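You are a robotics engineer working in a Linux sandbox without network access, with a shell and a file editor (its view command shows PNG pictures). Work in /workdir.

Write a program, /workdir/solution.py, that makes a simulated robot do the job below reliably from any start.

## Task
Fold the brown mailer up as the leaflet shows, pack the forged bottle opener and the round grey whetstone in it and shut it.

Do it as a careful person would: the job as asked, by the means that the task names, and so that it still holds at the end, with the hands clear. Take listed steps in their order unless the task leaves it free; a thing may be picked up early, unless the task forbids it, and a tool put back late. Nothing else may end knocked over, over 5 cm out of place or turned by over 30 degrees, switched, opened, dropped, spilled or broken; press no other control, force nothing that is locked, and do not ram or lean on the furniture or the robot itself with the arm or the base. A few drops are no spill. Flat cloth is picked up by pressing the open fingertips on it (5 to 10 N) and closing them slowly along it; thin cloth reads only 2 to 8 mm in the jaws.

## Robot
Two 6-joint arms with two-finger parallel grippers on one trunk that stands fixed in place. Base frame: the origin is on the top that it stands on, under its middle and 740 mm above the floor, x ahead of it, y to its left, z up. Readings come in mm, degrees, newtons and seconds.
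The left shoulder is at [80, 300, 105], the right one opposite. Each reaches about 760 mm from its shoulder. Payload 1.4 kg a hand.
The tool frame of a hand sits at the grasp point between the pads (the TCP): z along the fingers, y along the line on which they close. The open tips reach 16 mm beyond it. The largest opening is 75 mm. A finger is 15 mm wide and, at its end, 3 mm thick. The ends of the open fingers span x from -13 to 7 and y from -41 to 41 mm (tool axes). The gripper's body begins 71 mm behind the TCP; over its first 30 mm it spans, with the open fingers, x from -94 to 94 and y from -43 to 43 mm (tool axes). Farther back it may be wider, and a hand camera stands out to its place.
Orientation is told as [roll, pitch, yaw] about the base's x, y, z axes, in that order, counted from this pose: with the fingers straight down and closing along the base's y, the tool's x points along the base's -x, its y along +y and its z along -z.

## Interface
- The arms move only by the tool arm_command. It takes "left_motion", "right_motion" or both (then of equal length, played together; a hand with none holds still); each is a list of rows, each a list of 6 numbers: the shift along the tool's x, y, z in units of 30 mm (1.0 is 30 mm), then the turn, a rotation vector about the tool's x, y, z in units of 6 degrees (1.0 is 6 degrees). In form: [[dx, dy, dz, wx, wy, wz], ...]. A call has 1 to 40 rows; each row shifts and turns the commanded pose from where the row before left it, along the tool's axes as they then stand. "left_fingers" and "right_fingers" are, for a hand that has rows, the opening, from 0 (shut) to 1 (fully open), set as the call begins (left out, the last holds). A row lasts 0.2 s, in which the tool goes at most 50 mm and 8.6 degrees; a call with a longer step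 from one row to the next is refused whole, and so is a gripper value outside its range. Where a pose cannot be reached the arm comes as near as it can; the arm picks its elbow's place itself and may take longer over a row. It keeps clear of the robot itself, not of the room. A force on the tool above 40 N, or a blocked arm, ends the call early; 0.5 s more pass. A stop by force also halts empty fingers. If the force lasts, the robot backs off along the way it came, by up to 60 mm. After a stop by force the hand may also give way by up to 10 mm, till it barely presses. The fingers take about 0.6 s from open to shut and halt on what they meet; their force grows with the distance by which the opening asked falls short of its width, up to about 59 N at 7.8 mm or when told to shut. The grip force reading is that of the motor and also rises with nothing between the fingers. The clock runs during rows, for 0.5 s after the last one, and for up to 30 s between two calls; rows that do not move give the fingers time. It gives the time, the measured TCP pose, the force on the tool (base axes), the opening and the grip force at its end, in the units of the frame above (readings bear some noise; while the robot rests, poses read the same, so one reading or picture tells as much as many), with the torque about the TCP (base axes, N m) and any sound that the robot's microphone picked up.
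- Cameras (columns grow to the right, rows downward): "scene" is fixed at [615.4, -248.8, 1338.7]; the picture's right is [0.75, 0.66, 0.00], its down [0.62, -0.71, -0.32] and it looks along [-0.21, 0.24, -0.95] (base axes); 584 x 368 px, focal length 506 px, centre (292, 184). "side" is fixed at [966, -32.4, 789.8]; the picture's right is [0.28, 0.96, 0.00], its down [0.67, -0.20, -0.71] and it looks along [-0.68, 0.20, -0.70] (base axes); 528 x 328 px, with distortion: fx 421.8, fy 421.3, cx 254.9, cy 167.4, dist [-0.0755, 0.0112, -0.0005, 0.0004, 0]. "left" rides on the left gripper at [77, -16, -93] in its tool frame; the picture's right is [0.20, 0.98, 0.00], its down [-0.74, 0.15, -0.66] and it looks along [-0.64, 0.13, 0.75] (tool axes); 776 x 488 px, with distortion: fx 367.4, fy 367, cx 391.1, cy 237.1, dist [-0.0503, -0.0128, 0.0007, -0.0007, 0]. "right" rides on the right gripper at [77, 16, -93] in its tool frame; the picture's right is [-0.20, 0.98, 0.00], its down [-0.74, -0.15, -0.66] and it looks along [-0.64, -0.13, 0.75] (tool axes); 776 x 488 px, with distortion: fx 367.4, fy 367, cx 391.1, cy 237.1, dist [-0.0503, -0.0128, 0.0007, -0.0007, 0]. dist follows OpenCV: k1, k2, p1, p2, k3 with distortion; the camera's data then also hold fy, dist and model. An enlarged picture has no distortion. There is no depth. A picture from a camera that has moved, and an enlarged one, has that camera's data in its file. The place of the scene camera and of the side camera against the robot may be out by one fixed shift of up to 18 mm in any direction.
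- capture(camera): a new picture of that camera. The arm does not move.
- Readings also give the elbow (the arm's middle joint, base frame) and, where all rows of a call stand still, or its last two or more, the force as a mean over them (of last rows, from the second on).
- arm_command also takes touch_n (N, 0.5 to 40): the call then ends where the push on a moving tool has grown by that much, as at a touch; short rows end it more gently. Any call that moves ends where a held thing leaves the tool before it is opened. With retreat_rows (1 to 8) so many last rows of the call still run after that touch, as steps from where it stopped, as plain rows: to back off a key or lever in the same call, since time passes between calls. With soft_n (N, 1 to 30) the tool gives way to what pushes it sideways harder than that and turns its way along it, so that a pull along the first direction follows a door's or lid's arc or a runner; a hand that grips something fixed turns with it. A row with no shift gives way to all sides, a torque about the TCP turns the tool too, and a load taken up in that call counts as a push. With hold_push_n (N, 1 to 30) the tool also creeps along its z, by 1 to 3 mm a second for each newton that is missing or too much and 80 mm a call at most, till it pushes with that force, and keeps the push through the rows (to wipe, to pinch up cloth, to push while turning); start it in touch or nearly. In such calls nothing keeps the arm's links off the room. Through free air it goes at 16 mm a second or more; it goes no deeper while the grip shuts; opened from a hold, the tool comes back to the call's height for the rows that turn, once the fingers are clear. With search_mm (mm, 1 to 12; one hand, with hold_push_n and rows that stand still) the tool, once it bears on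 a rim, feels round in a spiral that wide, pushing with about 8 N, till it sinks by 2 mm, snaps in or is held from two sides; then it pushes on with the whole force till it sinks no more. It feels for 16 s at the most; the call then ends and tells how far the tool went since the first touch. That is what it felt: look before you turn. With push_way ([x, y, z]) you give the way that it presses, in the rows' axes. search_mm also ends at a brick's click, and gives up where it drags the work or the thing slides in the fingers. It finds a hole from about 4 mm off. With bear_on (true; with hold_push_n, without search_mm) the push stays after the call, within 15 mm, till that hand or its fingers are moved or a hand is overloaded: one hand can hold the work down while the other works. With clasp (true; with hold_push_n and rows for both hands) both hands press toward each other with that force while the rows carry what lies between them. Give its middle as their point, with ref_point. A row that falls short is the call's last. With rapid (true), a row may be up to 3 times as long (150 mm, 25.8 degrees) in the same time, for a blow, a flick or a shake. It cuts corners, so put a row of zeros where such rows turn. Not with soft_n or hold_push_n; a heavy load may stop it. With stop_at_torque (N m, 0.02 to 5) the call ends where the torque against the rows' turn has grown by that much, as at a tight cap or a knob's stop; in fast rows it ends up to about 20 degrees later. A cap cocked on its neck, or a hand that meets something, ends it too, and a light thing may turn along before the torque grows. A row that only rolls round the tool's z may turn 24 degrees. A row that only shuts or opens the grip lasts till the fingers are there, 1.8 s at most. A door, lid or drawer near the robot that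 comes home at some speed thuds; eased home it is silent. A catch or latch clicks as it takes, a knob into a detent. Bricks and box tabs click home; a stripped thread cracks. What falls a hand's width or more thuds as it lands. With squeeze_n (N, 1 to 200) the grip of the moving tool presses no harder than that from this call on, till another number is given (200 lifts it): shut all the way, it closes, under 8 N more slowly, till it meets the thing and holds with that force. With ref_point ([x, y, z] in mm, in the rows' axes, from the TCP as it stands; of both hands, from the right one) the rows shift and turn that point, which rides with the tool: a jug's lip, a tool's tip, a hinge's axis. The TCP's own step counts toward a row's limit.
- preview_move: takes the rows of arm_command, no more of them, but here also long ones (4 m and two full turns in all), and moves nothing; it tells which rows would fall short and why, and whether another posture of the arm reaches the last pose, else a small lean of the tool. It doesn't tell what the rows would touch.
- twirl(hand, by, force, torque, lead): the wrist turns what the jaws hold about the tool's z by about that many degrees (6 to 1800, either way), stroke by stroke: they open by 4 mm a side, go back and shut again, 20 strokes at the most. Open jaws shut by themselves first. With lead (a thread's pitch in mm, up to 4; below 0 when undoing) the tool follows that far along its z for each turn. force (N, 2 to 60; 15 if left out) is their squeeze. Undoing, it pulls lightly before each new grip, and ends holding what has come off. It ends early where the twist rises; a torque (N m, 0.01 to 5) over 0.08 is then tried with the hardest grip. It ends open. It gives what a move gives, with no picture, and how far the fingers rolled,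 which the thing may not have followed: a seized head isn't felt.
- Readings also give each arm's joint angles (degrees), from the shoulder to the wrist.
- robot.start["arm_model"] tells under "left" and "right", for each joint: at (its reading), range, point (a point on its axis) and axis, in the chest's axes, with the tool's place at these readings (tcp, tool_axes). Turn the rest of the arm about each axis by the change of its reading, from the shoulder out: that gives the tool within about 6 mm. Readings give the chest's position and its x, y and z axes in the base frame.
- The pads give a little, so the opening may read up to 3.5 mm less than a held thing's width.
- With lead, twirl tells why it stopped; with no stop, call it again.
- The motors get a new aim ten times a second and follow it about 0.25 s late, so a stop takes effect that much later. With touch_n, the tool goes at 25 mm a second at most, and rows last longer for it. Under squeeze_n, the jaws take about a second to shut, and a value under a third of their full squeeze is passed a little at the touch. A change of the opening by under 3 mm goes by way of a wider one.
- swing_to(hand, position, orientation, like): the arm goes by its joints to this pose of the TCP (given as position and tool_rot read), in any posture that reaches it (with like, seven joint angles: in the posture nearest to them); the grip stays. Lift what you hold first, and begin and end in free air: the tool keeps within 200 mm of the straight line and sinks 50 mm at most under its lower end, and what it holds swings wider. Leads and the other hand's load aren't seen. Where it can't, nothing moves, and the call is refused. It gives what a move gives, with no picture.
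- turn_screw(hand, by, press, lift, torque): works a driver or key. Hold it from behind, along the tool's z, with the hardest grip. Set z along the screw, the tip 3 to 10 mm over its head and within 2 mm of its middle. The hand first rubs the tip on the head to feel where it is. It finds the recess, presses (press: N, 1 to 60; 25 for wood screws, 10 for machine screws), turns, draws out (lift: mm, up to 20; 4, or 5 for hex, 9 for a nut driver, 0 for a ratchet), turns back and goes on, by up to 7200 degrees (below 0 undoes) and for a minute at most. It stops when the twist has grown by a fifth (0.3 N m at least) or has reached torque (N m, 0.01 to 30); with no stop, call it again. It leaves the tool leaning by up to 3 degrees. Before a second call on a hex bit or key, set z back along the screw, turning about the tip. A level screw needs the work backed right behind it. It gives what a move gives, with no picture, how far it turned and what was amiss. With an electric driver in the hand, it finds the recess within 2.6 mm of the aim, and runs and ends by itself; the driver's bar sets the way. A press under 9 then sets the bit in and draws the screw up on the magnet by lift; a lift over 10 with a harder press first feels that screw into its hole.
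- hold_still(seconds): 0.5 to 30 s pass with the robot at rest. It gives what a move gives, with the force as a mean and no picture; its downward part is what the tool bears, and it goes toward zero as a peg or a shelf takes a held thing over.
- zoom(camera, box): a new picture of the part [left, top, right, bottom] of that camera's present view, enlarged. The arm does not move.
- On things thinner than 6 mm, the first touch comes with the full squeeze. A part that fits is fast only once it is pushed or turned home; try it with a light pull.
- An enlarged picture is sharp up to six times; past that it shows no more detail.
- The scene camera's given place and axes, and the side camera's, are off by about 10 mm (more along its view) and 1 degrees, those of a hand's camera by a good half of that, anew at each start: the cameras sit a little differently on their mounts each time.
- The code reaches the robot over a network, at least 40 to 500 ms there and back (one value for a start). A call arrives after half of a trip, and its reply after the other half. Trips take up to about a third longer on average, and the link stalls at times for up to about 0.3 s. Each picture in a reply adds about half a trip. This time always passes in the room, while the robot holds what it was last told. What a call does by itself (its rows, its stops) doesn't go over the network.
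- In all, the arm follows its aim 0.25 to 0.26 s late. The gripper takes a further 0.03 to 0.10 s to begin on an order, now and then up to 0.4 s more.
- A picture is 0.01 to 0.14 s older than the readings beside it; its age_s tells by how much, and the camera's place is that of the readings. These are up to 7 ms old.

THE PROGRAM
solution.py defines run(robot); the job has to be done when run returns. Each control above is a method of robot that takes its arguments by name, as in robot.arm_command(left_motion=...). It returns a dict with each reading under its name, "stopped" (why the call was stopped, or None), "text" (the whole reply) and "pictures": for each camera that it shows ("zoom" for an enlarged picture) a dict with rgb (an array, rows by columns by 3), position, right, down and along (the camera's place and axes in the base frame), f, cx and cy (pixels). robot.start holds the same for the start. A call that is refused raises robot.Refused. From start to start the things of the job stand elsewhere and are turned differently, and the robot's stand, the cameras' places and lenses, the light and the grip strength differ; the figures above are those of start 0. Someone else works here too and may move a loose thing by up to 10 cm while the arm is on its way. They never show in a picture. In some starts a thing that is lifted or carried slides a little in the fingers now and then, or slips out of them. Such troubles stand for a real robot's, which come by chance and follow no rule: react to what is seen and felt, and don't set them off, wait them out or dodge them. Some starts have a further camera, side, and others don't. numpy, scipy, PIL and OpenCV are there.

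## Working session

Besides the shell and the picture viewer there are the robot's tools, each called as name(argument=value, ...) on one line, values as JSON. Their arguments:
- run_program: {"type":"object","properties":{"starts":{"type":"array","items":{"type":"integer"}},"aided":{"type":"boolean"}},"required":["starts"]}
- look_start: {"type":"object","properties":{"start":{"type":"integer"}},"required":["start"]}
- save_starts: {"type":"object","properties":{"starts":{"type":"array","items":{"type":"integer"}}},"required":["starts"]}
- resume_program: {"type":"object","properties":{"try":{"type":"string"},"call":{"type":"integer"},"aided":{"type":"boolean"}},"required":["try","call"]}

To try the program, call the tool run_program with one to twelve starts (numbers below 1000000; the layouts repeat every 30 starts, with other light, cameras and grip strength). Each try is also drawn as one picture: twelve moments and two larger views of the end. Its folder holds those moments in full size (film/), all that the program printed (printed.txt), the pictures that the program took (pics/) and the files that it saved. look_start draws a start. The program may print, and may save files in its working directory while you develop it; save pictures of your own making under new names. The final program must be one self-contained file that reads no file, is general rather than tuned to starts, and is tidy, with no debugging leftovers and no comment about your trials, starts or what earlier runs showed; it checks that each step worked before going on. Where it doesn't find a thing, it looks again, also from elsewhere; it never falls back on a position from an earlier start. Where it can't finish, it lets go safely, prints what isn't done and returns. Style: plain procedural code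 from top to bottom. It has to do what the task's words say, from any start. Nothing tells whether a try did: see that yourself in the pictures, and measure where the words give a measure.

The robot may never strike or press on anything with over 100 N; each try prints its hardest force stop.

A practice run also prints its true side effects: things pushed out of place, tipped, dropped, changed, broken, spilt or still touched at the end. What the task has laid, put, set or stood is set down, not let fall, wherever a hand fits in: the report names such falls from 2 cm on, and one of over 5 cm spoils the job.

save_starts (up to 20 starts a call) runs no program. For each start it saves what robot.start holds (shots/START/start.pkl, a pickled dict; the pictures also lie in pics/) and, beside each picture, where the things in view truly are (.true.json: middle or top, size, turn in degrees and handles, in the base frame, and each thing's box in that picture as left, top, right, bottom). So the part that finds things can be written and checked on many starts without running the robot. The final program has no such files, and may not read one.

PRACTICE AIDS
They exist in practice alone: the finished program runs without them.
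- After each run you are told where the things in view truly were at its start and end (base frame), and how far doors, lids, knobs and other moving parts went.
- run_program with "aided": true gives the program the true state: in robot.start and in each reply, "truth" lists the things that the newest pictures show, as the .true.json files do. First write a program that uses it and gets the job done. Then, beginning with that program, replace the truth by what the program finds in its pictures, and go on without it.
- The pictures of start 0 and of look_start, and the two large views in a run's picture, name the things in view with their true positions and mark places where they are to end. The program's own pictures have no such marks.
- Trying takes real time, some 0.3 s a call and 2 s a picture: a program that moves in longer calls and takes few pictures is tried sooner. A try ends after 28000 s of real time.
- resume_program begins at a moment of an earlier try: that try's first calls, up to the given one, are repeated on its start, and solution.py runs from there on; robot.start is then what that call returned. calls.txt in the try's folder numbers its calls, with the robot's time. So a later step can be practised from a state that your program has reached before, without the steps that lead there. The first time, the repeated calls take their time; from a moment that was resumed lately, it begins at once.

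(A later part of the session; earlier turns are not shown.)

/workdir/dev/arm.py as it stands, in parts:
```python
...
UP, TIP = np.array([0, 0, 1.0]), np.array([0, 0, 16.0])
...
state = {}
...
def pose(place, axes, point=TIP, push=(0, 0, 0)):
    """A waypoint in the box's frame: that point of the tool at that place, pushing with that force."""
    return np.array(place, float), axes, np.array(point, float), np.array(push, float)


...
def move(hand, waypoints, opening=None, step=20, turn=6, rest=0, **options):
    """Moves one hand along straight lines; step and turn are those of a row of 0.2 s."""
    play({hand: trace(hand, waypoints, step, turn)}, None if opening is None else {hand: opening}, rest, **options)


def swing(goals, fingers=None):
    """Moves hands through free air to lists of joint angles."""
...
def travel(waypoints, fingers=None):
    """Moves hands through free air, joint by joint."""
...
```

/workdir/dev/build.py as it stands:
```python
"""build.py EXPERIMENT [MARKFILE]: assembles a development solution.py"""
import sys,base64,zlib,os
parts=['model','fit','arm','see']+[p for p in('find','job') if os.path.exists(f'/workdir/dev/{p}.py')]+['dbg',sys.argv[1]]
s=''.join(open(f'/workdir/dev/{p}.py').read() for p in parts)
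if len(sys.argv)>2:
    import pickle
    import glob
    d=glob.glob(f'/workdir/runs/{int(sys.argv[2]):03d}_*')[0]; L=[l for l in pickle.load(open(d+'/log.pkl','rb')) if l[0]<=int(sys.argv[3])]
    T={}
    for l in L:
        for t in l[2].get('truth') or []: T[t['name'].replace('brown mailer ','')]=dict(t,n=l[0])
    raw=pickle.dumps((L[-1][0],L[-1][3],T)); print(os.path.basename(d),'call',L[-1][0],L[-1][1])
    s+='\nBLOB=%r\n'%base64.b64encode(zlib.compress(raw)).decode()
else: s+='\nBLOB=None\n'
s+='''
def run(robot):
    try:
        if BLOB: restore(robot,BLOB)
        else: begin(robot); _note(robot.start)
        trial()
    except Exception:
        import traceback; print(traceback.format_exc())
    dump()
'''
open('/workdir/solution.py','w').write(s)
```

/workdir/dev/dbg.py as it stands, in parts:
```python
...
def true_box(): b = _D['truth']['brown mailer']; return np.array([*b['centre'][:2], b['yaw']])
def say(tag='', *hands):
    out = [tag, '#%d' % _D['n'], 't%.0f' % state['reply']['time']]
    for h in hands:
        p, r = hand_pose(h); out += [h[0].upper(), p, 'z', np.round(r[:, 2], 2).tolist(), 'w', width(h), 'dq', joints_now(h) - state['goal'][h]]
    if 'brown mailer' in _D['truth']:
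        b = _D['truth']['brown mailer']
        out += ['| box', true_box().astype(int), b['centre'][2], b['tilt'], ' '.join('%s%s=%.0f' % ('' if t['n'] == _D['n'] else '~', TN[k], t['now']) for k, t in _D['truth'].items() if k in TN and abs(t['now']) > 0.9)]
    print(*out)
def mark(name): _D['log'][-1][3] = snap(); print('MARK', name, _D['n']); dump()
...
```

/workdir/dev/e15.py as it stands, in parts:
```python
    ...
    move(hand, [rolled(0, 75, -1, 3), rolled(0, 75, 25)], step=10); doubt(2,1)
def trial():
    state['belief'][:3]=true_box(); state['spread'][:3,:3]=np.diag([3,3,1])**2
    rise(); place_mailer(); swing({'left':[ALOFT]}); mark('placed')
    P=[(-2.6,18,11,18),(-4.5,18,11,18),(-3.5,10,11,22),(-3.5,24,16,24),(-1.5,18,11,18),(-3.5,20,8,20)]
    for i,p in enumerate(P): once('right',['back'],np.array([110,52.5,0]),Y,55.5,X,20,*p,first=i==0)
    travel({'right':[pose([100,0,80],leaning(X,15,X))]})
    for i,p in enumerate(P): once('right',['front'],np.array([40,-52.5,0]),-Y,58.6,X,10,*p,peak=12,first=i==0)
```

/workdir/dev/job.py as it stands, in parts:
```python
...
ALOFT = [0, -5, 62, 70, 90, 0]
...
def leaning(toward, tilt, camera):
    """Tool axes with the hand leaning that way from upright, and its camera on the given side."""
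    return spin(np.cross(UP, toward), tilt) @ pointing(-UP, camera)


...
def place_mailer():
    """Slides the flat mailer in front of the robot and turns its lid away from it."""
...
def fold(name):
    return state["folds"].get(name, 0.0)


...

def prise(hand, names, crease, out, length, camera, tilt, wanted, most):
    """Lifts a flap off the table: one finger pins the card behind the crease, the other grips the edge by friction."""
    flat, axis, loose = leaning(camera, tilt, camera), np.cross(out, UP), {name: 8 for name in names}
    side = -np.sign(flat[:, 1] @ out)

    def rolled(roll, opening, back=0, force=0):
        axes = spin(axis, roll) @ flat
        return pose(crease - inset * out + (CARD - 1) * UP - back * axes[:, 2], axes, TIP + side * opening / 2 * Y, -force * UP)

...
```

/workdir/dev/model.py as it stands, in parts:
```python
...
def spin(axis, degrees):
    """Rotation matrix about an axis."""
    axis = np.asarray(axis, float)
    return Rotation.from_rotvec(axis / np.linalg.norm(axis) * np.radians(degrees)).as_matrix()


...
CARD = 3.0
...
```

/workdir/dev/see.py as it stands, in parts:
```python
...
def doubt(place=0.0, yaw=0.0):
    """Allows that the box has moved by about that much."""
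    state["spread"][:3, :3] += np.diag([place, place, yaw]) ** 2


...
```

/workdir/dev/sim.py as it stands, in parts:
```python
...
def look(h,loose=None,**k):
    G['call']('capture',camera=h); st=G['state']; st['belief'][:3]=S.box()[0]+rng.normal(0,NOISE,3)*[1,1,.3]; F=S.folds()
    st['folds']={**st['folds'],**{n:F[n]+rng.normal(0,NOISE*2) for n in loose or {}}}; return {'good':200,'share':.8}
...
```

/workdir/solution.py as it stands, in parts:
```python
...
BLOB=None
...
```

View /workdir/tmp/z.png

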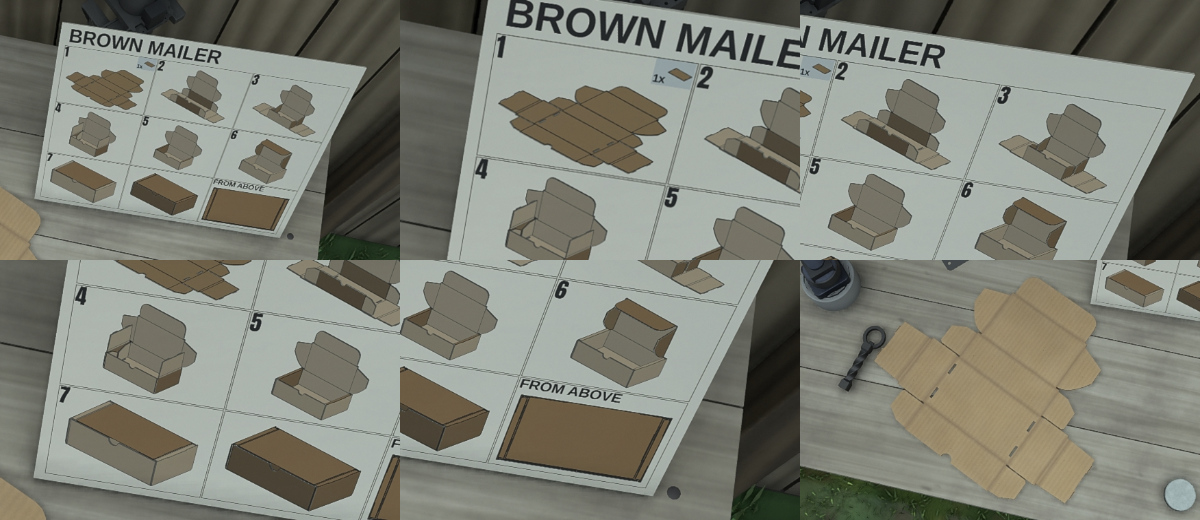

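```bash
cd /workdir; python3 - <<'E'
s=open('dev/job.py').read()
s=s[:s.index('def prise(')]+'''def prise():
    """Lifts the front wall off the table: one finger pins the base, the other holds the wall's edge by friction."""
    hand, flat, length, peak = "right", leaning(X, 12, X), 58.6, 58
    side = np.sign(flat[1, 1])

    def rolled(roll, opening, back=0, force=0):
        axes = spin(-X, roll) @ flat
        return pose([45, inset - 52.5, CARD - 1] - back * axes[:, 2], axes, TIP + side * opening / 2 * Y, -force * UP)

    def edge(angle):
        run, rise = inset + length * np.cos(np.radians(angle)), length * np.sin(np.radians(angle))
        return np.hypot(run, rise), np.degrees(np.arctan2(rise, run))

    for attempt in range(8):
        angle = max(fold("front"), 0)
        if angle >= 24:
            break
        inset = np.sqrt(70.5 ** 2 - (length * np.sin(np.radians(angle))) ** 2) - length * np.cos(np.radians(angle))
        (span, slope), (end_span, end_slope) = edge(angle), edge(peak)
        start = max(slope - 10, min(slope / 3, 3) - 4)
        end, narrow = start + end_slope - slope, np.cos(np.radians(slope - start))
        if attempt == 0:
            travel({hand: [rolled(start, 75, 70), rolled(start, 75, 25)]}, {hand: 75})
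            look(hand, {"front": 8})
        move(hand, [rolled(start, 75, 25), rolled(start, 75, 8)], step=10)
        look(hand, {"front": 8})
        move(hand, [rolled(start, 75), rolled(start, 75, 0, 10)], step=5)
        say("  landed %.1f" % start, hand)
        move(hand, [rolled(start, span * narrow, 0, 10)], 45, rest=6, squeeze_n=11)
        say("  pinched %.1f" % (span * narrow), hand)
        move(hand, [rolled(start, span * narrow, 0, 20)], rest=1)
        for k in (0.25, 0.5, 0.75, 1):
            move(hand, [rolled(start + k * (end - start), (span + k * k * (end_span - span)) * narrow, 0, 20)], turn=3.5)
            say("  rolled %.1f" % (end_span * narrow), hand)
        move(hand, [rolled(end, 75, 0, 15)], 75, rest=1, squeeze_n=200)
        move(hand, [rolled(end, 75, -1, 3), rolled(end - 10, 75, 25)], step=10)
        doubt(2, 1)
        state["folds"]["front"] = max(fold("front"), 14)
        look(hand, {"front": 12})
    say("prised", hand)
'''
open('dev/job.py','w').write(s)
open('dev/e16.py','w').write('''def trial():
    if not BLOB:
        state['belief'][:3]=true_box(); state['spread'][:3,:3]=np.diag([3,3,1])**2
        rise(); place_mailer(); mark('placed')
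    swing({'left':[ALOFT]})
    prise(); mark('prised')
''')
E
python3 dev/build.py e16; python3 dev/sim.py 230 4 -90 | cut -c1-220
```

```text
MARK placed 2
  landed -4.0 #8 t14 R [ 46.3 -78.6   3.7] z [-0.21, 0.07, -0.98] w 74.7 dq [ 0.  -0.7 -0.4  1.2 -0.1 -0.1] | box [229   4 -90] 1 0 
  pinched 70.3 #9 t17 R [ 45.6 -86.4   2.9] z [-0.21, 0.02, -0.98] w 51.7 dq [ 0.3 -0.5 -0.5  1.7 -2.6  0.4] | box [228   4 -90] 1 0 
  rolled 65.5 #11 t20 R [ 45.4 -87.    8.4] z [-0.21, -0.19, -0.96] w 44.7 dq [ 0.2  0.   0.   1.  -2.9  0.8] | box [228   4 -90] 1 0 
  rolled 65.5 #12 t22 R [ 45.8 -84.5  13.3] z [-0.21, -0.39, -0.9] w 44.5 dq [ 0.3  0.6  0.5  0.6 -2.5  0.7] | box [229   3 -90] 1 0 
  rolled 65.5 #13 t24 R [ 46.4 -80.5  17.7] z [-0.2, -0.57, -0.8] w 44.3 dq [ 0.5  1.   0.8  0.4 -2.   0.6] | box [229   3 -90] 1 0 
  rolled 65.5 #14 t25 R [ 47.  -74.8  21.2] z [-0.19, -0.72, -0.66] w 44.1 dq [ 0.7  1.2  1.1  0.3 -1.3  0.5] | box [229   3 -90] 1 0 
  landed -4.0 #20 t35 R [ 46.3 -78.7   3.7] z [-0.21, 0.07, -0.98] w 74.7 dq [-0.  -0.6 -0.4  1.2 -0.1  0. ] | box [241   5 -88] 1 0 
  pinched 70.3 #21 t39 R [ 46.2 -86.    2.8] z [-0.21, 0.03, -0.98] w 52.8 dq [ 0.4 -0.5 -0.4  1.8 -2.1  0.8] | box [240   5 -89] 1 0 
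  rolled 65.5 #23 t42 R [ 46.2 -86.7   8.3] z [-0.21, -0.19, -0.96] w 44.7 dq [ 0.2  0.   0.   1.3 -2.6  0.7] | box [240   5 -89] 1 0 
  rolled 65.5 #24 t44 R [ 46.6 -84.3  13.3] z [-0.2, -0.39, -0.9] w 44.5 dq [ 0.2  0.6  0.5  0.8 -2.3  0.6] | box [240   5 -89] 1 0 
  rolled 65.5 #25 t45 R [ 47.1 -80.5  17.6] z [-0.2, -0.57, -0.8] w 44.3 dq [ 0.4  1.   0.8  0.6 -1.7  0.6] | box [240   5 -89] 1 0 
  rolled 65.5 #26 t47 R [ 47.5 -74.9  21.2] z [-0.19, -0.72, -0.66] w 44.1 dq [ 0.7  1.2  1.1  0.5 -1.   0.6] | box [240   5 -89] 1 0 
  landed -4.0 #32 t57 R [ 46.3 -78.7   3.7] z [-0.21, 0.07, -0.98] w 74.7 dq [-0.  -0.6 -0.4  1.2 -0.   0. ] | box [252   8 -87] 1 0 
  pinched 70.3 #33 t61 R [ 46.2 -86.    2.8] z [-0.21, 0.03, -0.98] w 52.8 dq [ 0.4 -0.5 -0.4  1.9 -2.   0.8] | box [250   8 -88] 1 0 
  rolled 65.5 #35 t64 R [ 46.4 -86.8   8.3] z [-0.21, -0.19, -0.96] w 44.7 dq [ 0.2  0.   0.   1.4 -2.5  0.7] | box [251   8 -88] 1 0 
  rolled 65.5 #36 t66 R [ 46.7 -84.4  13.3] z [-0.2, -0.39, -0.9] w 44.5 dq [ 0.2  0.6  0.5  1.  -2.2  0.6] | box [251   8 -88] 1 0 
  rolled 65.5 #37 t67 R [ 47.2 -80.6  17.6] z [-0.2, -0.57, -0.8] w 44.3 dq [ 0.4  1.   0.8  0.8 -1.6  0.6] | box [251   8 -88] 1 0 
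  rolled 65.5 #38 t69 R [ 47.5 -75.1  21.2] z [-0.19, -0.73, -0.66] w 44.1 dq [ 0.7  1.2  1.1  0.6 -0.9  0.6] | box [251   8 -88] 1 0 
  landed -4.0 #44 t79 R [ 46.3 -78.7   3.7] z [-0.21, 0.07, -0.98] w 74.7 dq [-0.  -0.6 -0.4  1.1 -0.   0. ] | box [263  11 -87] 1 0 
  pinched 70.3 #45 t82 R [ 46.3 -86.3   2.8] z [-0.21, 0.03, -0.98] w 52.3 dq [ 0.4 -0.5 -0.4  2.1 -2.   0.8] | box [262  10 -87] 1 0 
  rolled 65.5 #47 t86 R [ 46.5 -87.    8.3] z [-0.21, -0.19, -0.96] w 44.7 dq [ 0.2  0.   0.   1.5 -2.4  0.7] | box [262  10 -87] 1 0 
  rolled 65.5 #48 t87 R [ 46.8 -84.7  13.3] z [-0.2, -0.39, -0.9] w 44.5 dq [ 0.2  0.6  0.5  1.1 -2.1  0.6] | box [262  10 -87] 1 0 
  rolled 65.5 #49 t89 R [ 47.2 -80.9  17.7] z [-0.2, -0.57, -0.8] w 44.3 dq [ 0.4  1.   0.8  0.9 -1.6  0.6] | box [262  10 -87] 1 0 
  rolled 65.5 #50 t91 R [ 47.5 -75.4  21.3] z [-0.19, -0.73, -0.66] w 44.1 dq [ 0.7  1.2  1.1  0.8 -0.9  0.6] | box [262  10 -87] 1 0 
  landed -4.0 #56 t101 R [ 46.3 -78.7   3.7] z [-0.21, 0.07, -0.98] w 74.7 dq [-0.  -0.6 -0.4  1.1 -0.   0. ] | box [274  13 -86] 1 0 
  pinched 70.3 #57 t104 R [ 46.4 -86.2   2.8] z [-0.21, 0.03, -0.98] w 52.4 dq [ 0.4 -0.5 -0.4  2.1 -1.9  0.8] | box [273  13 -86] 1 0 
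  rolled 65.5 #59 t107 R [ 46.6 -86.9   8.3] z [-0.21, -0.19, -0.96] w 44.7 dq [ 0.2  0.   0.   1.6 -2.3  0.7] | box [273  13 -86] 2 0 
  rolled 65.5 #60 t109 R [ 46.9 -84.6  13.2] z [-0.2, -0.39, -0.9] w 44.5 dq [ 0.2  0.5  0.5  1.2 -2.   0.6] | box [273  13 -86] 1 0 
  rolled 65.5 #61 t111 R [ 47.3 -80.9  17.7] z [-0.19, -0.57, -0.8] w 44.3 dq [ 0.4  1.   0.8  1.  -1.5  0.6] | box [273  13 -86] 1 0 
  rolled 65.5 #62 t112 R [ 47.5 -75.5  21.3] z [-0.19, -0.73, -0.66] w 44.1 dq [ 0.6  1.2  1.1  0.9 -0.8  0.6] | box [273  13 -86] 1 0 
  landed -4.0 #68 t122 R [ 46.3 -78.7   3.7] z [-0.21, 0.07, -0.98] w 74.7 dq [-0.  -0.6 -0.4  1.1 -0.   0.1] | box [285  17 -85] 1 0 
  pinched 70.3 #69 t126 R [ 46.7 -86.4   2.8] z [-0.2, 0.03, -0.98] w 52.4 dq [ 0.3 -0.5 -0.4  2.3 -1.8  0.8] | box [284  16 -85] 1 0 front=1
  rolled 65.5 #71 t129 R [ 47.1 -87.1   8.2] z [-0.2, -0.19, -0.96] w 44.7 dq [ 0.2  0.   0.1  1.8 -2.1  0.7] | box [284  16 -85] 2 0 
  rolled 65.5 #72 t130 R [ 47.3 -84.8  13.2] z [-0.2, -0.39, -0.9] w 44.5 dq [ 0.2  0.5  0.5  1.4 -1.8  0.6] | box [284  16 -85] 1 0 
  rolled 65.5 #73 t132 R [ 47.6 -81.2  17.7] z [-0.19, -0.57, -0.8] w 44.3 dq [ 0.4  1.   0.8  1.2 -1.3  0.6] | box [284  16 -85] 1 0 
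Traceback (most recent call last):
  File "solution", line 932, in run
  File "solution", line 924, in trial
  File "solution", line 860, in prise
  File "solution", line 435, in move
  File "solution", line 380, in trace
Stuck: the right arm cannot reach its way

 sim 132 s, real 12 s
```

```bash
cd /workdir; sed -i 's/for attempt in range(8):/for attempt in range(3):/' dev/job.py; sed -i "s/d=glob.glob(f'\/workdir\/runs\/{int(sys.argv\[2\]):03d}_\*')\[0\]/d=glob.glob(f'\/workdir\/runs\/{int(sys.argv[2]):03d}_*' if sys.argv[2].isdigit() else '\/workdir\/runs\/'+sys.argv[2])[0]/" dev/build.py; grep -n glob.glob dev/build.py; python3 dev/build.py e16; cat > dev/logs.sh <<'E'
#!/bin/bash
# logs.sh [PATTERN]: logs of the newest run number
n=$(ls /workdir/runs | tail -1 | cut -c1-3); for d in /workdir/runs/${n}_*; do echo "== $(basename $d)"; grep -E "${1:-.}" $d/log.txt | cut -c1-${W:-230}; done; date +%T
E
chmod +x dev/logs.sh
```

```text
8:    d=glob.glob(f'/workdir/runs/{int(sys.argv[2]):03d}_*' if sys.argv[2].isdigit() else '/workdir/runs/'+sys.argv[2])[0]; L=[l for l in pickle.load(open(d+'/log.pkl','rb')) if l[0]<=int(sys.argv[3])]
```

run_program(starts=[17,26,28,3], aided=true)

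```text
start 17: the program ran to its end; ended at 158 s after 99 calls; force stops 0; side effects: none; picture: runs/030_start17/film.png
truly, at the start (base frame, mm): brown mailer middle [186.0, 3.0, 2.0], turned 74.0 degrees; forged bottle opener middle [228.0, -311.0, 9.0], turned -116.0 degrees; brown mailer inside top [182.0, 5.0, 3.0], turned 74.0 degrees; round grey whetstone middle [188.0, 446.0, 9.0], turned -30.0 degrees; brown mailer left front ear middle [230.0, -132.0, 2.0], turned to -0.0 degrees (shut 90.0, open 0.0); brown mailer left inner wall middle [132.0, -182.0, 2.0], turned to 0.0 degrees (shut 90.0, open 0.0); brown mailer left wall top middle [141.0, -151.0, 2.0], turned to 0.0 degrees (shut 90.0, open 0.0); brown mailer left outer wall middle [150.0, -120.0, 2.0], turned to -0.0 degrees (shut 90.0, open 0.0); brown mailer front wall middle [264.0, -19.0, 2.0], turned to -0.0 degrees (shut 90.0, open 0.0); brown mailer right inner wall middle [240.0, 189.0, 2.0], turned to 0.0 degrees (shut 90.0, open 0.0); brown mailer left back ear middle [76.0, -87.0, 2.0], turned to 0.0 degrees (shut 90.0, open 0.0); brown mailer right wall top middle [231.0, 158.0, 2.0], turned to 0.0 degrees (shut 90.0, open 0.0); brown mailer right front ear middle [296.0, 94.0, 2.0], turned to -0.0 degrees (shut 90.0, open 0.0); brown mailer right lid wing middle [60.0, 153.0, 2.0], turned to 0.0 degrees (shut 90.0, open 0.0); brown mailer right back ear middle [141.0, 139.0, 2.0], turned to 0.0 degrees (shut 90.0, open 0.0); brown mailer right outer wall middle [222.0, 126.0, 2.0], turned to -0.0 degrees (shut 90.0, open 0.0)
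truly, at the end (base frame, mm): brown mailer middle [232.0, 7.0, 2.0], turned -89.0 degrees; forged bottle opener middle [228.0, -311.0, 9.0], turned -116.0 degrees; brown mailer inside top [236.0, 7.0, 3.0], turned -89.0 degrees; round grey whetstone middle [188.0, 446.0, 9.0], turned -30.0 degrees; brown mailer front wall middle [153.0, 5.0, 13.0], turned to 23.6 degrees (shut 90.0, open 0.0); brown mailer right front ear middle [157.0, -113.0, 13.0], turned to 0.2 degrees (shut 90.0, open 0.0); brown mailer right outer wall middle [235.0, -121.0, 2.0], turned to 0.0 degrees (shut 90.0, open 0.0); brown mailer right wall top middle [236.0, -154.0, 2.0], turned to 0.6 degrees (shut 90.0, open 0.0); brown mailer back wall middle [314.0, 9.0, 2.0], turned to -0.0 degrees (shut 90.0, open 0.0); brown mailer right inner wall middle [237.0, -186.0, 2.0], turned to 0.1 degrees (shut 90.0, open 0.0); brown mailer right back ear middle [316.0, -109.0, 2.0], turned to 0.4 degrees (shut 90.0, open 0.0); brown mailer left front ear middle [151.0, 123.0, 13.0], turned to 0.1 degrees (shut 90.0, open 0.0); brown mailer left outer wall middle [229.0, 135.0, 2.0], turned to 0.1 degrees (shut 90.0, open 0.0); brown mailer left back ear middle [310.0, 127.0, 2.0], turned to 0.2 degrees (shut 90.0, open 0.0); brown mailer left wall top middle [228.0, 168.0, 2.0], turned to 0.5 degrees (shut 90.0, open 0.0); brown mailer lid middle [395.0, 11.0, 1.0], turned to -0.4 degrees (shut 90.0, open 0.0)
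truly, parts that move: brown mailer left front ear turns from 90 (shut) to 0 (open) degrees: -0 at the start, -0 to 0.1 on the way, 0.1 at the end; brown mailer left inner wall turns from 90 (shut) to 0 (open) degrees: 0 at the start, 0 to 0 on the way, 0 at the end; brown mailer left wall top turns from 90 (shut) to 0 (open) degrees: 0 at the start, 0 to 0.6 on the way, 0.5 at the end; brown mailer left outer wall turns from 90 (shut) to 0 (open) degrees: -0 at the start, -0 to 0.3 on the way, 0.1 at the end; brown mailer front wall turns from 90 (shut) to 0 (open) degrees: -0 at the start, -0 to 52.6 on the way, 23.6 at the end; brown mailer right inner wall turns from 90 (shut) to 0 (open) degrees: 0 at the start, 0 to 0.1 on the way, 0.1 at the end; brown mailer left back ear turns from 90 (shut) to 0 (open) degrees: 0 at the start, -0.1 to 0.4 on the way, 0.2 at the end; brown mailer right wall top turns from 90 (shut) to 0 (open) degrees: 0 at the start, 0 to 0.7 on the way, 0.6 at the end

start 26: the program ran to its end; ended at 122 s after 99 calls; force stops 0; side effects: none; picture: runs/030_start26/film.png
truly, at the start (base frame, mm): brown mailer middle [181.0, 28.0, 2.0], turned 66.0 degrees; forged bottle opener middle [218.0, -428.0, 9.0], turned -115.0 degrees; brown mailer inside top [177.0, 30.0, 3.0], turned 66.0 degrees; round grey whetstone middle [204.0, 360.0, 9.0], turned 132.0 degrees; brown mailer right inner wall middle [260.0, 204.0, 2.0], turned to 0.0 degrees (shut 90.0, open 0.0); brown mailer right wall top middle [247.0, 175.0, 2.0], turned to 0.0 degrees (shut 90.0, open 0.0); brown mailer right front ear middle [302.0, 103.0, 2.0], turned to -0.0 degrees (shut 90.0, open 0.0); brown mailer right outer wall middle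 [233.0, 145.0, 2.0], turned to -0.0 degrees (shut 90.0, open 0.0); brown mailer right back ear middle [155.0, 169.0, 2.0], turned to 0.0 degrees (shut 90.0, open 0.0); brown mailer front wall middle [255.0, -5.0, 2.0], turned to -0.0 degrees (shut 90.0, open 0.0); brown mailer right lid wing middle [77.0, 194.0, 2.0], turned to 0.0 degrees (shut 90.0, open 0.0); brown mailer left front ear middle [206.0, -112.0, 2.0], turned to -0.0 degrees (shut 90.0, open 0.0); brown mailer left inner wall middle [101.0, -148.0, 2.0], turned to 0.0 degrees (shut 90.0, open 0.0); brown mailer back wall middle [106.0, 62.0, 2.0], turned to -0.0 degrees (shut 90.0, open 0.0); brown mailer left wall top middle [115.0, -118.0, 2.0], turned to 0.0 degrees (shut 90.0, open 0.0); brown mailer left outer wall middle [128.0, -89.0, 2.0], turned to -0.0 degrees (shut 90.0, open 0.0)
truly, at the end (base frame, mm): brown mailer middle [239.0, 4.0, 2.0], turned -89.0 degrees; forged bottle opener middle [218.0, -428.0, 9.0], turned -115.0 degrees; brown mailer inside top [243.0, 4.0, 3.0], turned -89.0 degrees; round grey whetstone middle [204.0, 360.0, 9.0], turned 132.0 degrees; brown mailer front wall middle [159.0, 3.0, 13.0], turned to 23.1 degrees (shut 90.0, open 0.0); brown mailer right front ear middle [161.0, -115.0, 13.0], turned to 0.2 degrees (shut 90.0, open 0.0); brown mailer right outer wall middle [240.0, -124.0, 2.0], turned to 0.0 degrees (shut 90.0, open 0.0); brown mailer right wall top middle [240.0, -157.0, 2.0], turned to 0.6 degrees (shut 90.0, open 0.0); brown mailer back wall middle [321.0, 5.0, 2.0], turned to -0.1 degrees (shut 90.0, open 0.0); brown mailer right inner wall middle [240.0, -189.0, 2.0], turned to 0.1 degrees (shut 90.0, open 0.0); brown mailer right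 back ear middle [320.0, -113.0, 2.0], turned to 0.3 degrees (shut 90.0, open 0.0); brown mailer left front ear middle [159.0, 121.0, 13.0], turned to 0.4 degrees (shut 90.0, open 0.0); brown mailer left outer wall middle [237.0, 132.0, 2.0], turned to -0.0 degrees (shut 90.0, open 0.0); brown mailer left back ear middle [318.0, 122.0, 2.0], turned to 0.1 degrees (shut 90.0, open 0.0); brown mailer left wall top middle [237.0, 165.0, 2.0], turned to 0.3 degrees (shut 90.0, open 0.0); brown mailer lid middle [401.0, 5.0, 1.0], turned to -0.6 degrees (shut 90.0, open 0.0)
truly, parts that move: brown mailer right inner wall turns from 90 (shut) to 0 (open) degrees: 0 at the start, 0 to 0.1 on the way, 0.1 at the end; brown mailer right wall top turns from 90 (shut) to 0 (open) degrees: 0 at the start, 0 to 0.7 on the way, 0.6 at the end; brown mailer right front ear turns from 90 (shut) to 0 (open) degrees: -0 at the start, -0 to 0.2 on the way, 0.2 at the end; brown mailer right outer wall turns from 90 (shut) to 0 (open) degrees: -0 at the start, -0.2 to 0.2 on the way, 0 at the end; brown mailer right back ear turns from 90 (shut) to 0 (open) degrees: 0 at the start, 0 to 0.3 on the way, 0.3 at the end; brown mailer front wall turns from 90 (shut) to 0 (open) degrees: -0 at the start, -0 to 52.9 on the way, 23.1 at the end; brown mailer right lid wing turns from 90 (shut) to 0 (open) degrees: 0 at the start, 0 to 0.3 on the way, 0.3 at the end; brown mailer left front ear turns from 90 (shut) to 0 (open) degrees: -0 at the start, -0 to 0.4 on the way, 0.4 at the end

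start 28: the program ran to its end; ended at 103 s after 63 calls; force stops 0; side effects: post box front is still touched; picture: runs/030_start28/film.png
truly, at the start (base frame, mm): brown mailer middle [217.0, -16.0, 2.0], turned 111.0 degrees; forged bottle opener middle [267.0, -305.0, 9.0], turned 65.0 degrees; brown mailer inside top [214.0, -17.0, 3.0], turned 111.0 degrees; round grey whetstone middle [241.0, 286.0, 9.0], turned -154.0 degrees; brown mailer left inner wall middle [288.0, -195.0, 2.0], turned to 0.0 degrees (shut 90.0, open 0.0); brown mailer left wall top middle [276.0, -165.0, 2.0], turned to 0.0 degrees (shut 90.0, open 0.0); brown mailer left outer wall middle [264.0, -135.0, 2.0], turned to -0.0 degrees (shut 90.0, open 0.0); brown mailer left front ear middle [336.0, -96.0, 2.0], turned to -0.0 degrees (shut 90.0, open 0.0); brown mailer right front ear middle [249.0, 123.0, 2.0], turned to -0.0 degrees (shut 90.0, open 0.0); brown mailer left back ear middle [186.0, -155.0, 2.0], turned to 0.0 degrees (shut 90.0, open 0.0); brown mailer right inner wall middle [147.0, 164.0, 2.0], turned to 0.0 degrees (shut 90.0, open 0.0); brown mailer right wall top middle [159.0, 134.0, 2.0], turned to 0.0 degrees (shut 90.0, open 0.0); brown mailer right outer wall middle [171.0, 103.0, 2.0], turned to -0.0 degrees (shut 90.0, open 0.0); brown mailer front wall middle [294.0, 14.0, 2.0], turned to -0.0 degrees (shut 90.0, open 0.0); brown mailer left lid wing middle [106.0, -176.0, 2.0], turned to 0.0 degrees (shut 90.0, open 0.0); brown mailer back wall middle [141.0, -46.0, 2.0], turned to -0.0 degrees (shut 90.0, open 0.0)
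truly, at the end (base frame, mm): brown mailer middle [228.0, -2.0, 2.0], turned -89.0 degrees; forged bottle opener middle [267.0, -305.0, 9.0], turned 65.0 degrees; brown mailer inside top [232.0, -2.0, 3.0], turned -89.0 degrees; round grey whetstone middle [241.0, 286.0, 9.0], turned -154.0 degrees; brown mailer front wall middle [147.0, -4.0, 8.0], turned to 12.7 degrees (shut 90.0, open 0.0); brown mailer right front ear middle [151.0, -122.0, 8.0], turned to 0.1 degrees (shut 90.0, open 0.0); brown mailer right outer wall middle [232.0, -130.0, 2.0], turned to 0.2 degrees (shut 90.0, open 0.0); brown mailer right wall top middle [232.0, -163.0, 2.0], turned to 0.3 degrees (shut 90.0, open 0.0); brown mailer right inner wall middle [233.0, -195.0, 2.0], turned to 0.0 degrees (shut 90.0, open 0.0); brown mailer back wall middle [311.0, 0.0, 2.0], turned to -0.0 degrees (shut 90.0, open 0.0); brown mailer right back ear middle [312.0, -118.0, 2.0], turned to 0.1 degrees (shut 90.0, open 0.0); brown mailer left front ear middle [146.0, 114.0, 8.0], turned to 0.2 degrees (shut 90.0, open 0.0); brown mailer left outer wall middle [225.0, 126.0, 2.0], turned to 0.0 degrees (shut 90.0, open 0.0); brown mailer left wall top middle [225.0, 159.0, 2.0], turned to 0.5 degrees (shut 90.0, open 0.0); brown mailer left back ear middle [306.0, 118.0, 2.0], turned to 0.3 degrees (shut 90.0, open 0.0); brown mailer lid middle [391.0, 2.0, 1.0], turned to -0.4 degrees (shut 90.0, open 0.0)
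truly, parts that move: brown mailer left inner wall turns from 90 (shut) to 0 (open) degrees: 0 at the start, 0 to 0 on the way, 0 at the end; brown mailer left wall top turns from 90 (shut) to 0 (open) degrees: 0 at the start, 0 to 0.5 on the way, 0.5 at the end; brown mailer left outer wall turns from 90 (shut) to 0 (open) degrees: -0 at the start, -0.6 to 0.1 on the way, 0 at the end; brown mailer left front ear turns from 90 (shut) to 0 (open) degrees: -0 at the start, -0 to 0.2 on the way, 0.2 at the end; brown mailer right front ear turns from 90 (shut) to 0 (open) degrees: -0 at the start, -0 to 0.1 on the way, 0.1 at the end; brown mailer left back ear turns from 90 (shut) to 0 (open) degrees: 0 at the start, 0 to 0.3 on the way, 0.3 at the end; brown mailer right inner wall turns from 90 (shut) to 0 (open) degrees: 0 at the start, 0 to 0 on the way, 0 at the end; brown mailer right wall top turns from 90 (shut) to 0 (open) degrees: 0 at the start, 0 to 0.3 on the way, 0.3 at the end

start 3: the program ran to its end; ended at 146 s after 105 calls; force stops 0; side effects: none; picture: runs/030_start3/film.png
truly, at the start (base frame, mm): brown mailer middle [362.0, 213.0, 2.0], turned 75.0 degrees; forged bottle opener middle [224.0, -74.0, 9.0], turned -151.0 degrees; brown mailer inside top [358.0, 214.0, 3.0], turned 75.0 degrees; round grey whetstone middle [612.0, 291.0, 9.0], turned -126.0 degrees; brown mailer right outer wall middle [396.0, 336.0, 2.0], turned to -0.0 degrees (shut 90.0, open 0.0); brown mailer right front ear middle [471.0, 305.0, 2.0], turned to -0.0 degrees (shut 90.0, open 0.0); brown mailer right wall top middle [404.0, 368.0, 2.0], turned to 0.0 degrees (shut 90.0, open 0.0); brown mailer right back ear middle [315.0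, 348.0, 2.0], turned to 0.0 degrees (shut 90.0, open 0.0); brown mailer right inner wall middle [413.0, 399.0, 2.0], turned to 0.0 degrees (shut 90.0, open 0.0); brown mailer front wall middle [441.0, 191.0, 2.0], turned to -0.0 degrees (shut 90.0, open 0.0); brown mailer back wall middle [282.0, 235.0, 2.0], turned to -0.0 degrees (shut 90.0, open 0.0); brown mailer right lid wing middle [233.0, 361.0, 2.0], turned to 0.0 degrees (shut 90.0, open 0.0); brown mailer lid middle [205.0, 256.0, 2.0], turned to -0.0 degrees (shut 90.0, open 0.0); brown mailer left outer wall middle [328.0, 89.0, 2.0], turned to -0.0 degrees (shut 90.0, open 0.0); brown mailer left front ear middle [408.0, 78.0, 2.0], turned to -0.0 degrees (shut 90.0, open 0.0); brown mailer left back ear middle [253.0, 121.0, 2.0], turned to 0.0 degrees (shut 90.0, open 0.0)
truly, at the end (base frame, mm): brown mailer middle [236.0, 4.0, 2.0], turned -93.0 degrees; forged bottle opener middle [12.0, -104.0, 9.0], turned 98.0 degrees; brown mailer inside top [240.0, 4.0, 3.0], turned -93.0 degrees; round grey whetstone middle [612.0, 291.0, 9.0], turned -126.0 degrees; brown mailer front wall middle [157.0, 8.0, 14.0], turned to 25.0 degrees (shut 90.0, open 0.0); brown mailer right front ear middle [152.0, -110.0, 14.0], turned to 0.4 degrees (shut 90.0, open 0.0); brown mailer right outer wall middle [229.0, -124.0, 2.0], turned to 0.1 degrees (shut 90.0, open 0.0); brown mailer right wall top middle [228.0, -157.0, 2.0], turned to 0.4 degrees (shut 90.0, open 0.0); brown mailer back wall middle [318.0, 0.0, 2.0], turned to -0.0 degrees (shut 90.0, open 0.0); brown mailer right back ear middle [310.0, -118.0, 2.0], turned to 0.5 degrees (shut 90.0, open 0.0); brown mailer right inner wall middle [226.0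, -189.0, 2.0], turned to 0.0 degrees (shut 90.0, open 0.0); brown mailer left front ear middle [163.0, 125.0, 14.0], turned to 0.4 degrees (shut 90.0, open 0.0); brown mailer left outer wall middle [242.0, 132.0, 2.0], turned to 0.1 degrees (shut 90.0, open 0.0); brown mailer left back ear middle [322.0, 118.0, 2.0], turned to 0.1 degrees (shut 90.0, open 0.0); brown mailer left wall top middle [243.0, 164.0, 2.0], turned to 0.3 degrees (shut 90.0, open 0.0); brown mailer lid middle [398.0, -4.0, 2.0], turned to -0.0 degrees (shut 90.0, open 0.0)
truly, parts that move: brown mailer right outer wall turns from 90 (shut) to 0 (open) degrees: -0 at the start, -0 to 0.2 on the way, 0.1 at the end; brown mailer right front ear turns from 90 (shut) to 0 (open) degrees: -0 at the start, -0 to 0.4 on the way, 0.4 at the end; brown mailer right wall top turns from 90 (shut) to 0 (open) degrees: 0 at the start, -0.1 to 0.4 on the way, 0.4 at the end; brown mailer right back ear turns from 90 (shut) to 0 (open) degrees: 0 at the start, 0 to 0.5 on the way, 0.5 at the end; brown mailer right inner wall turns from 90 (shut) to 0 (open) degrees: 0 at the start, 0 to 0 on the way, 0 at the end; brown mailer front wall turns from 90 (shut) to 0 (open) degrees: -0 at the start, -0 to 55.6 on the way, 25 at the end; brown mailer back wall turns from 90 (shut) to 0 (open) degrees: -0 at the start, -0.1 to 0.1 on the way, -0 at the end; brown mailer right lid wing turns from 90 (shut) to 0 (open) degrees: 0 at the start, 0 to 0.6 on the way, 0.6 at the end
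```

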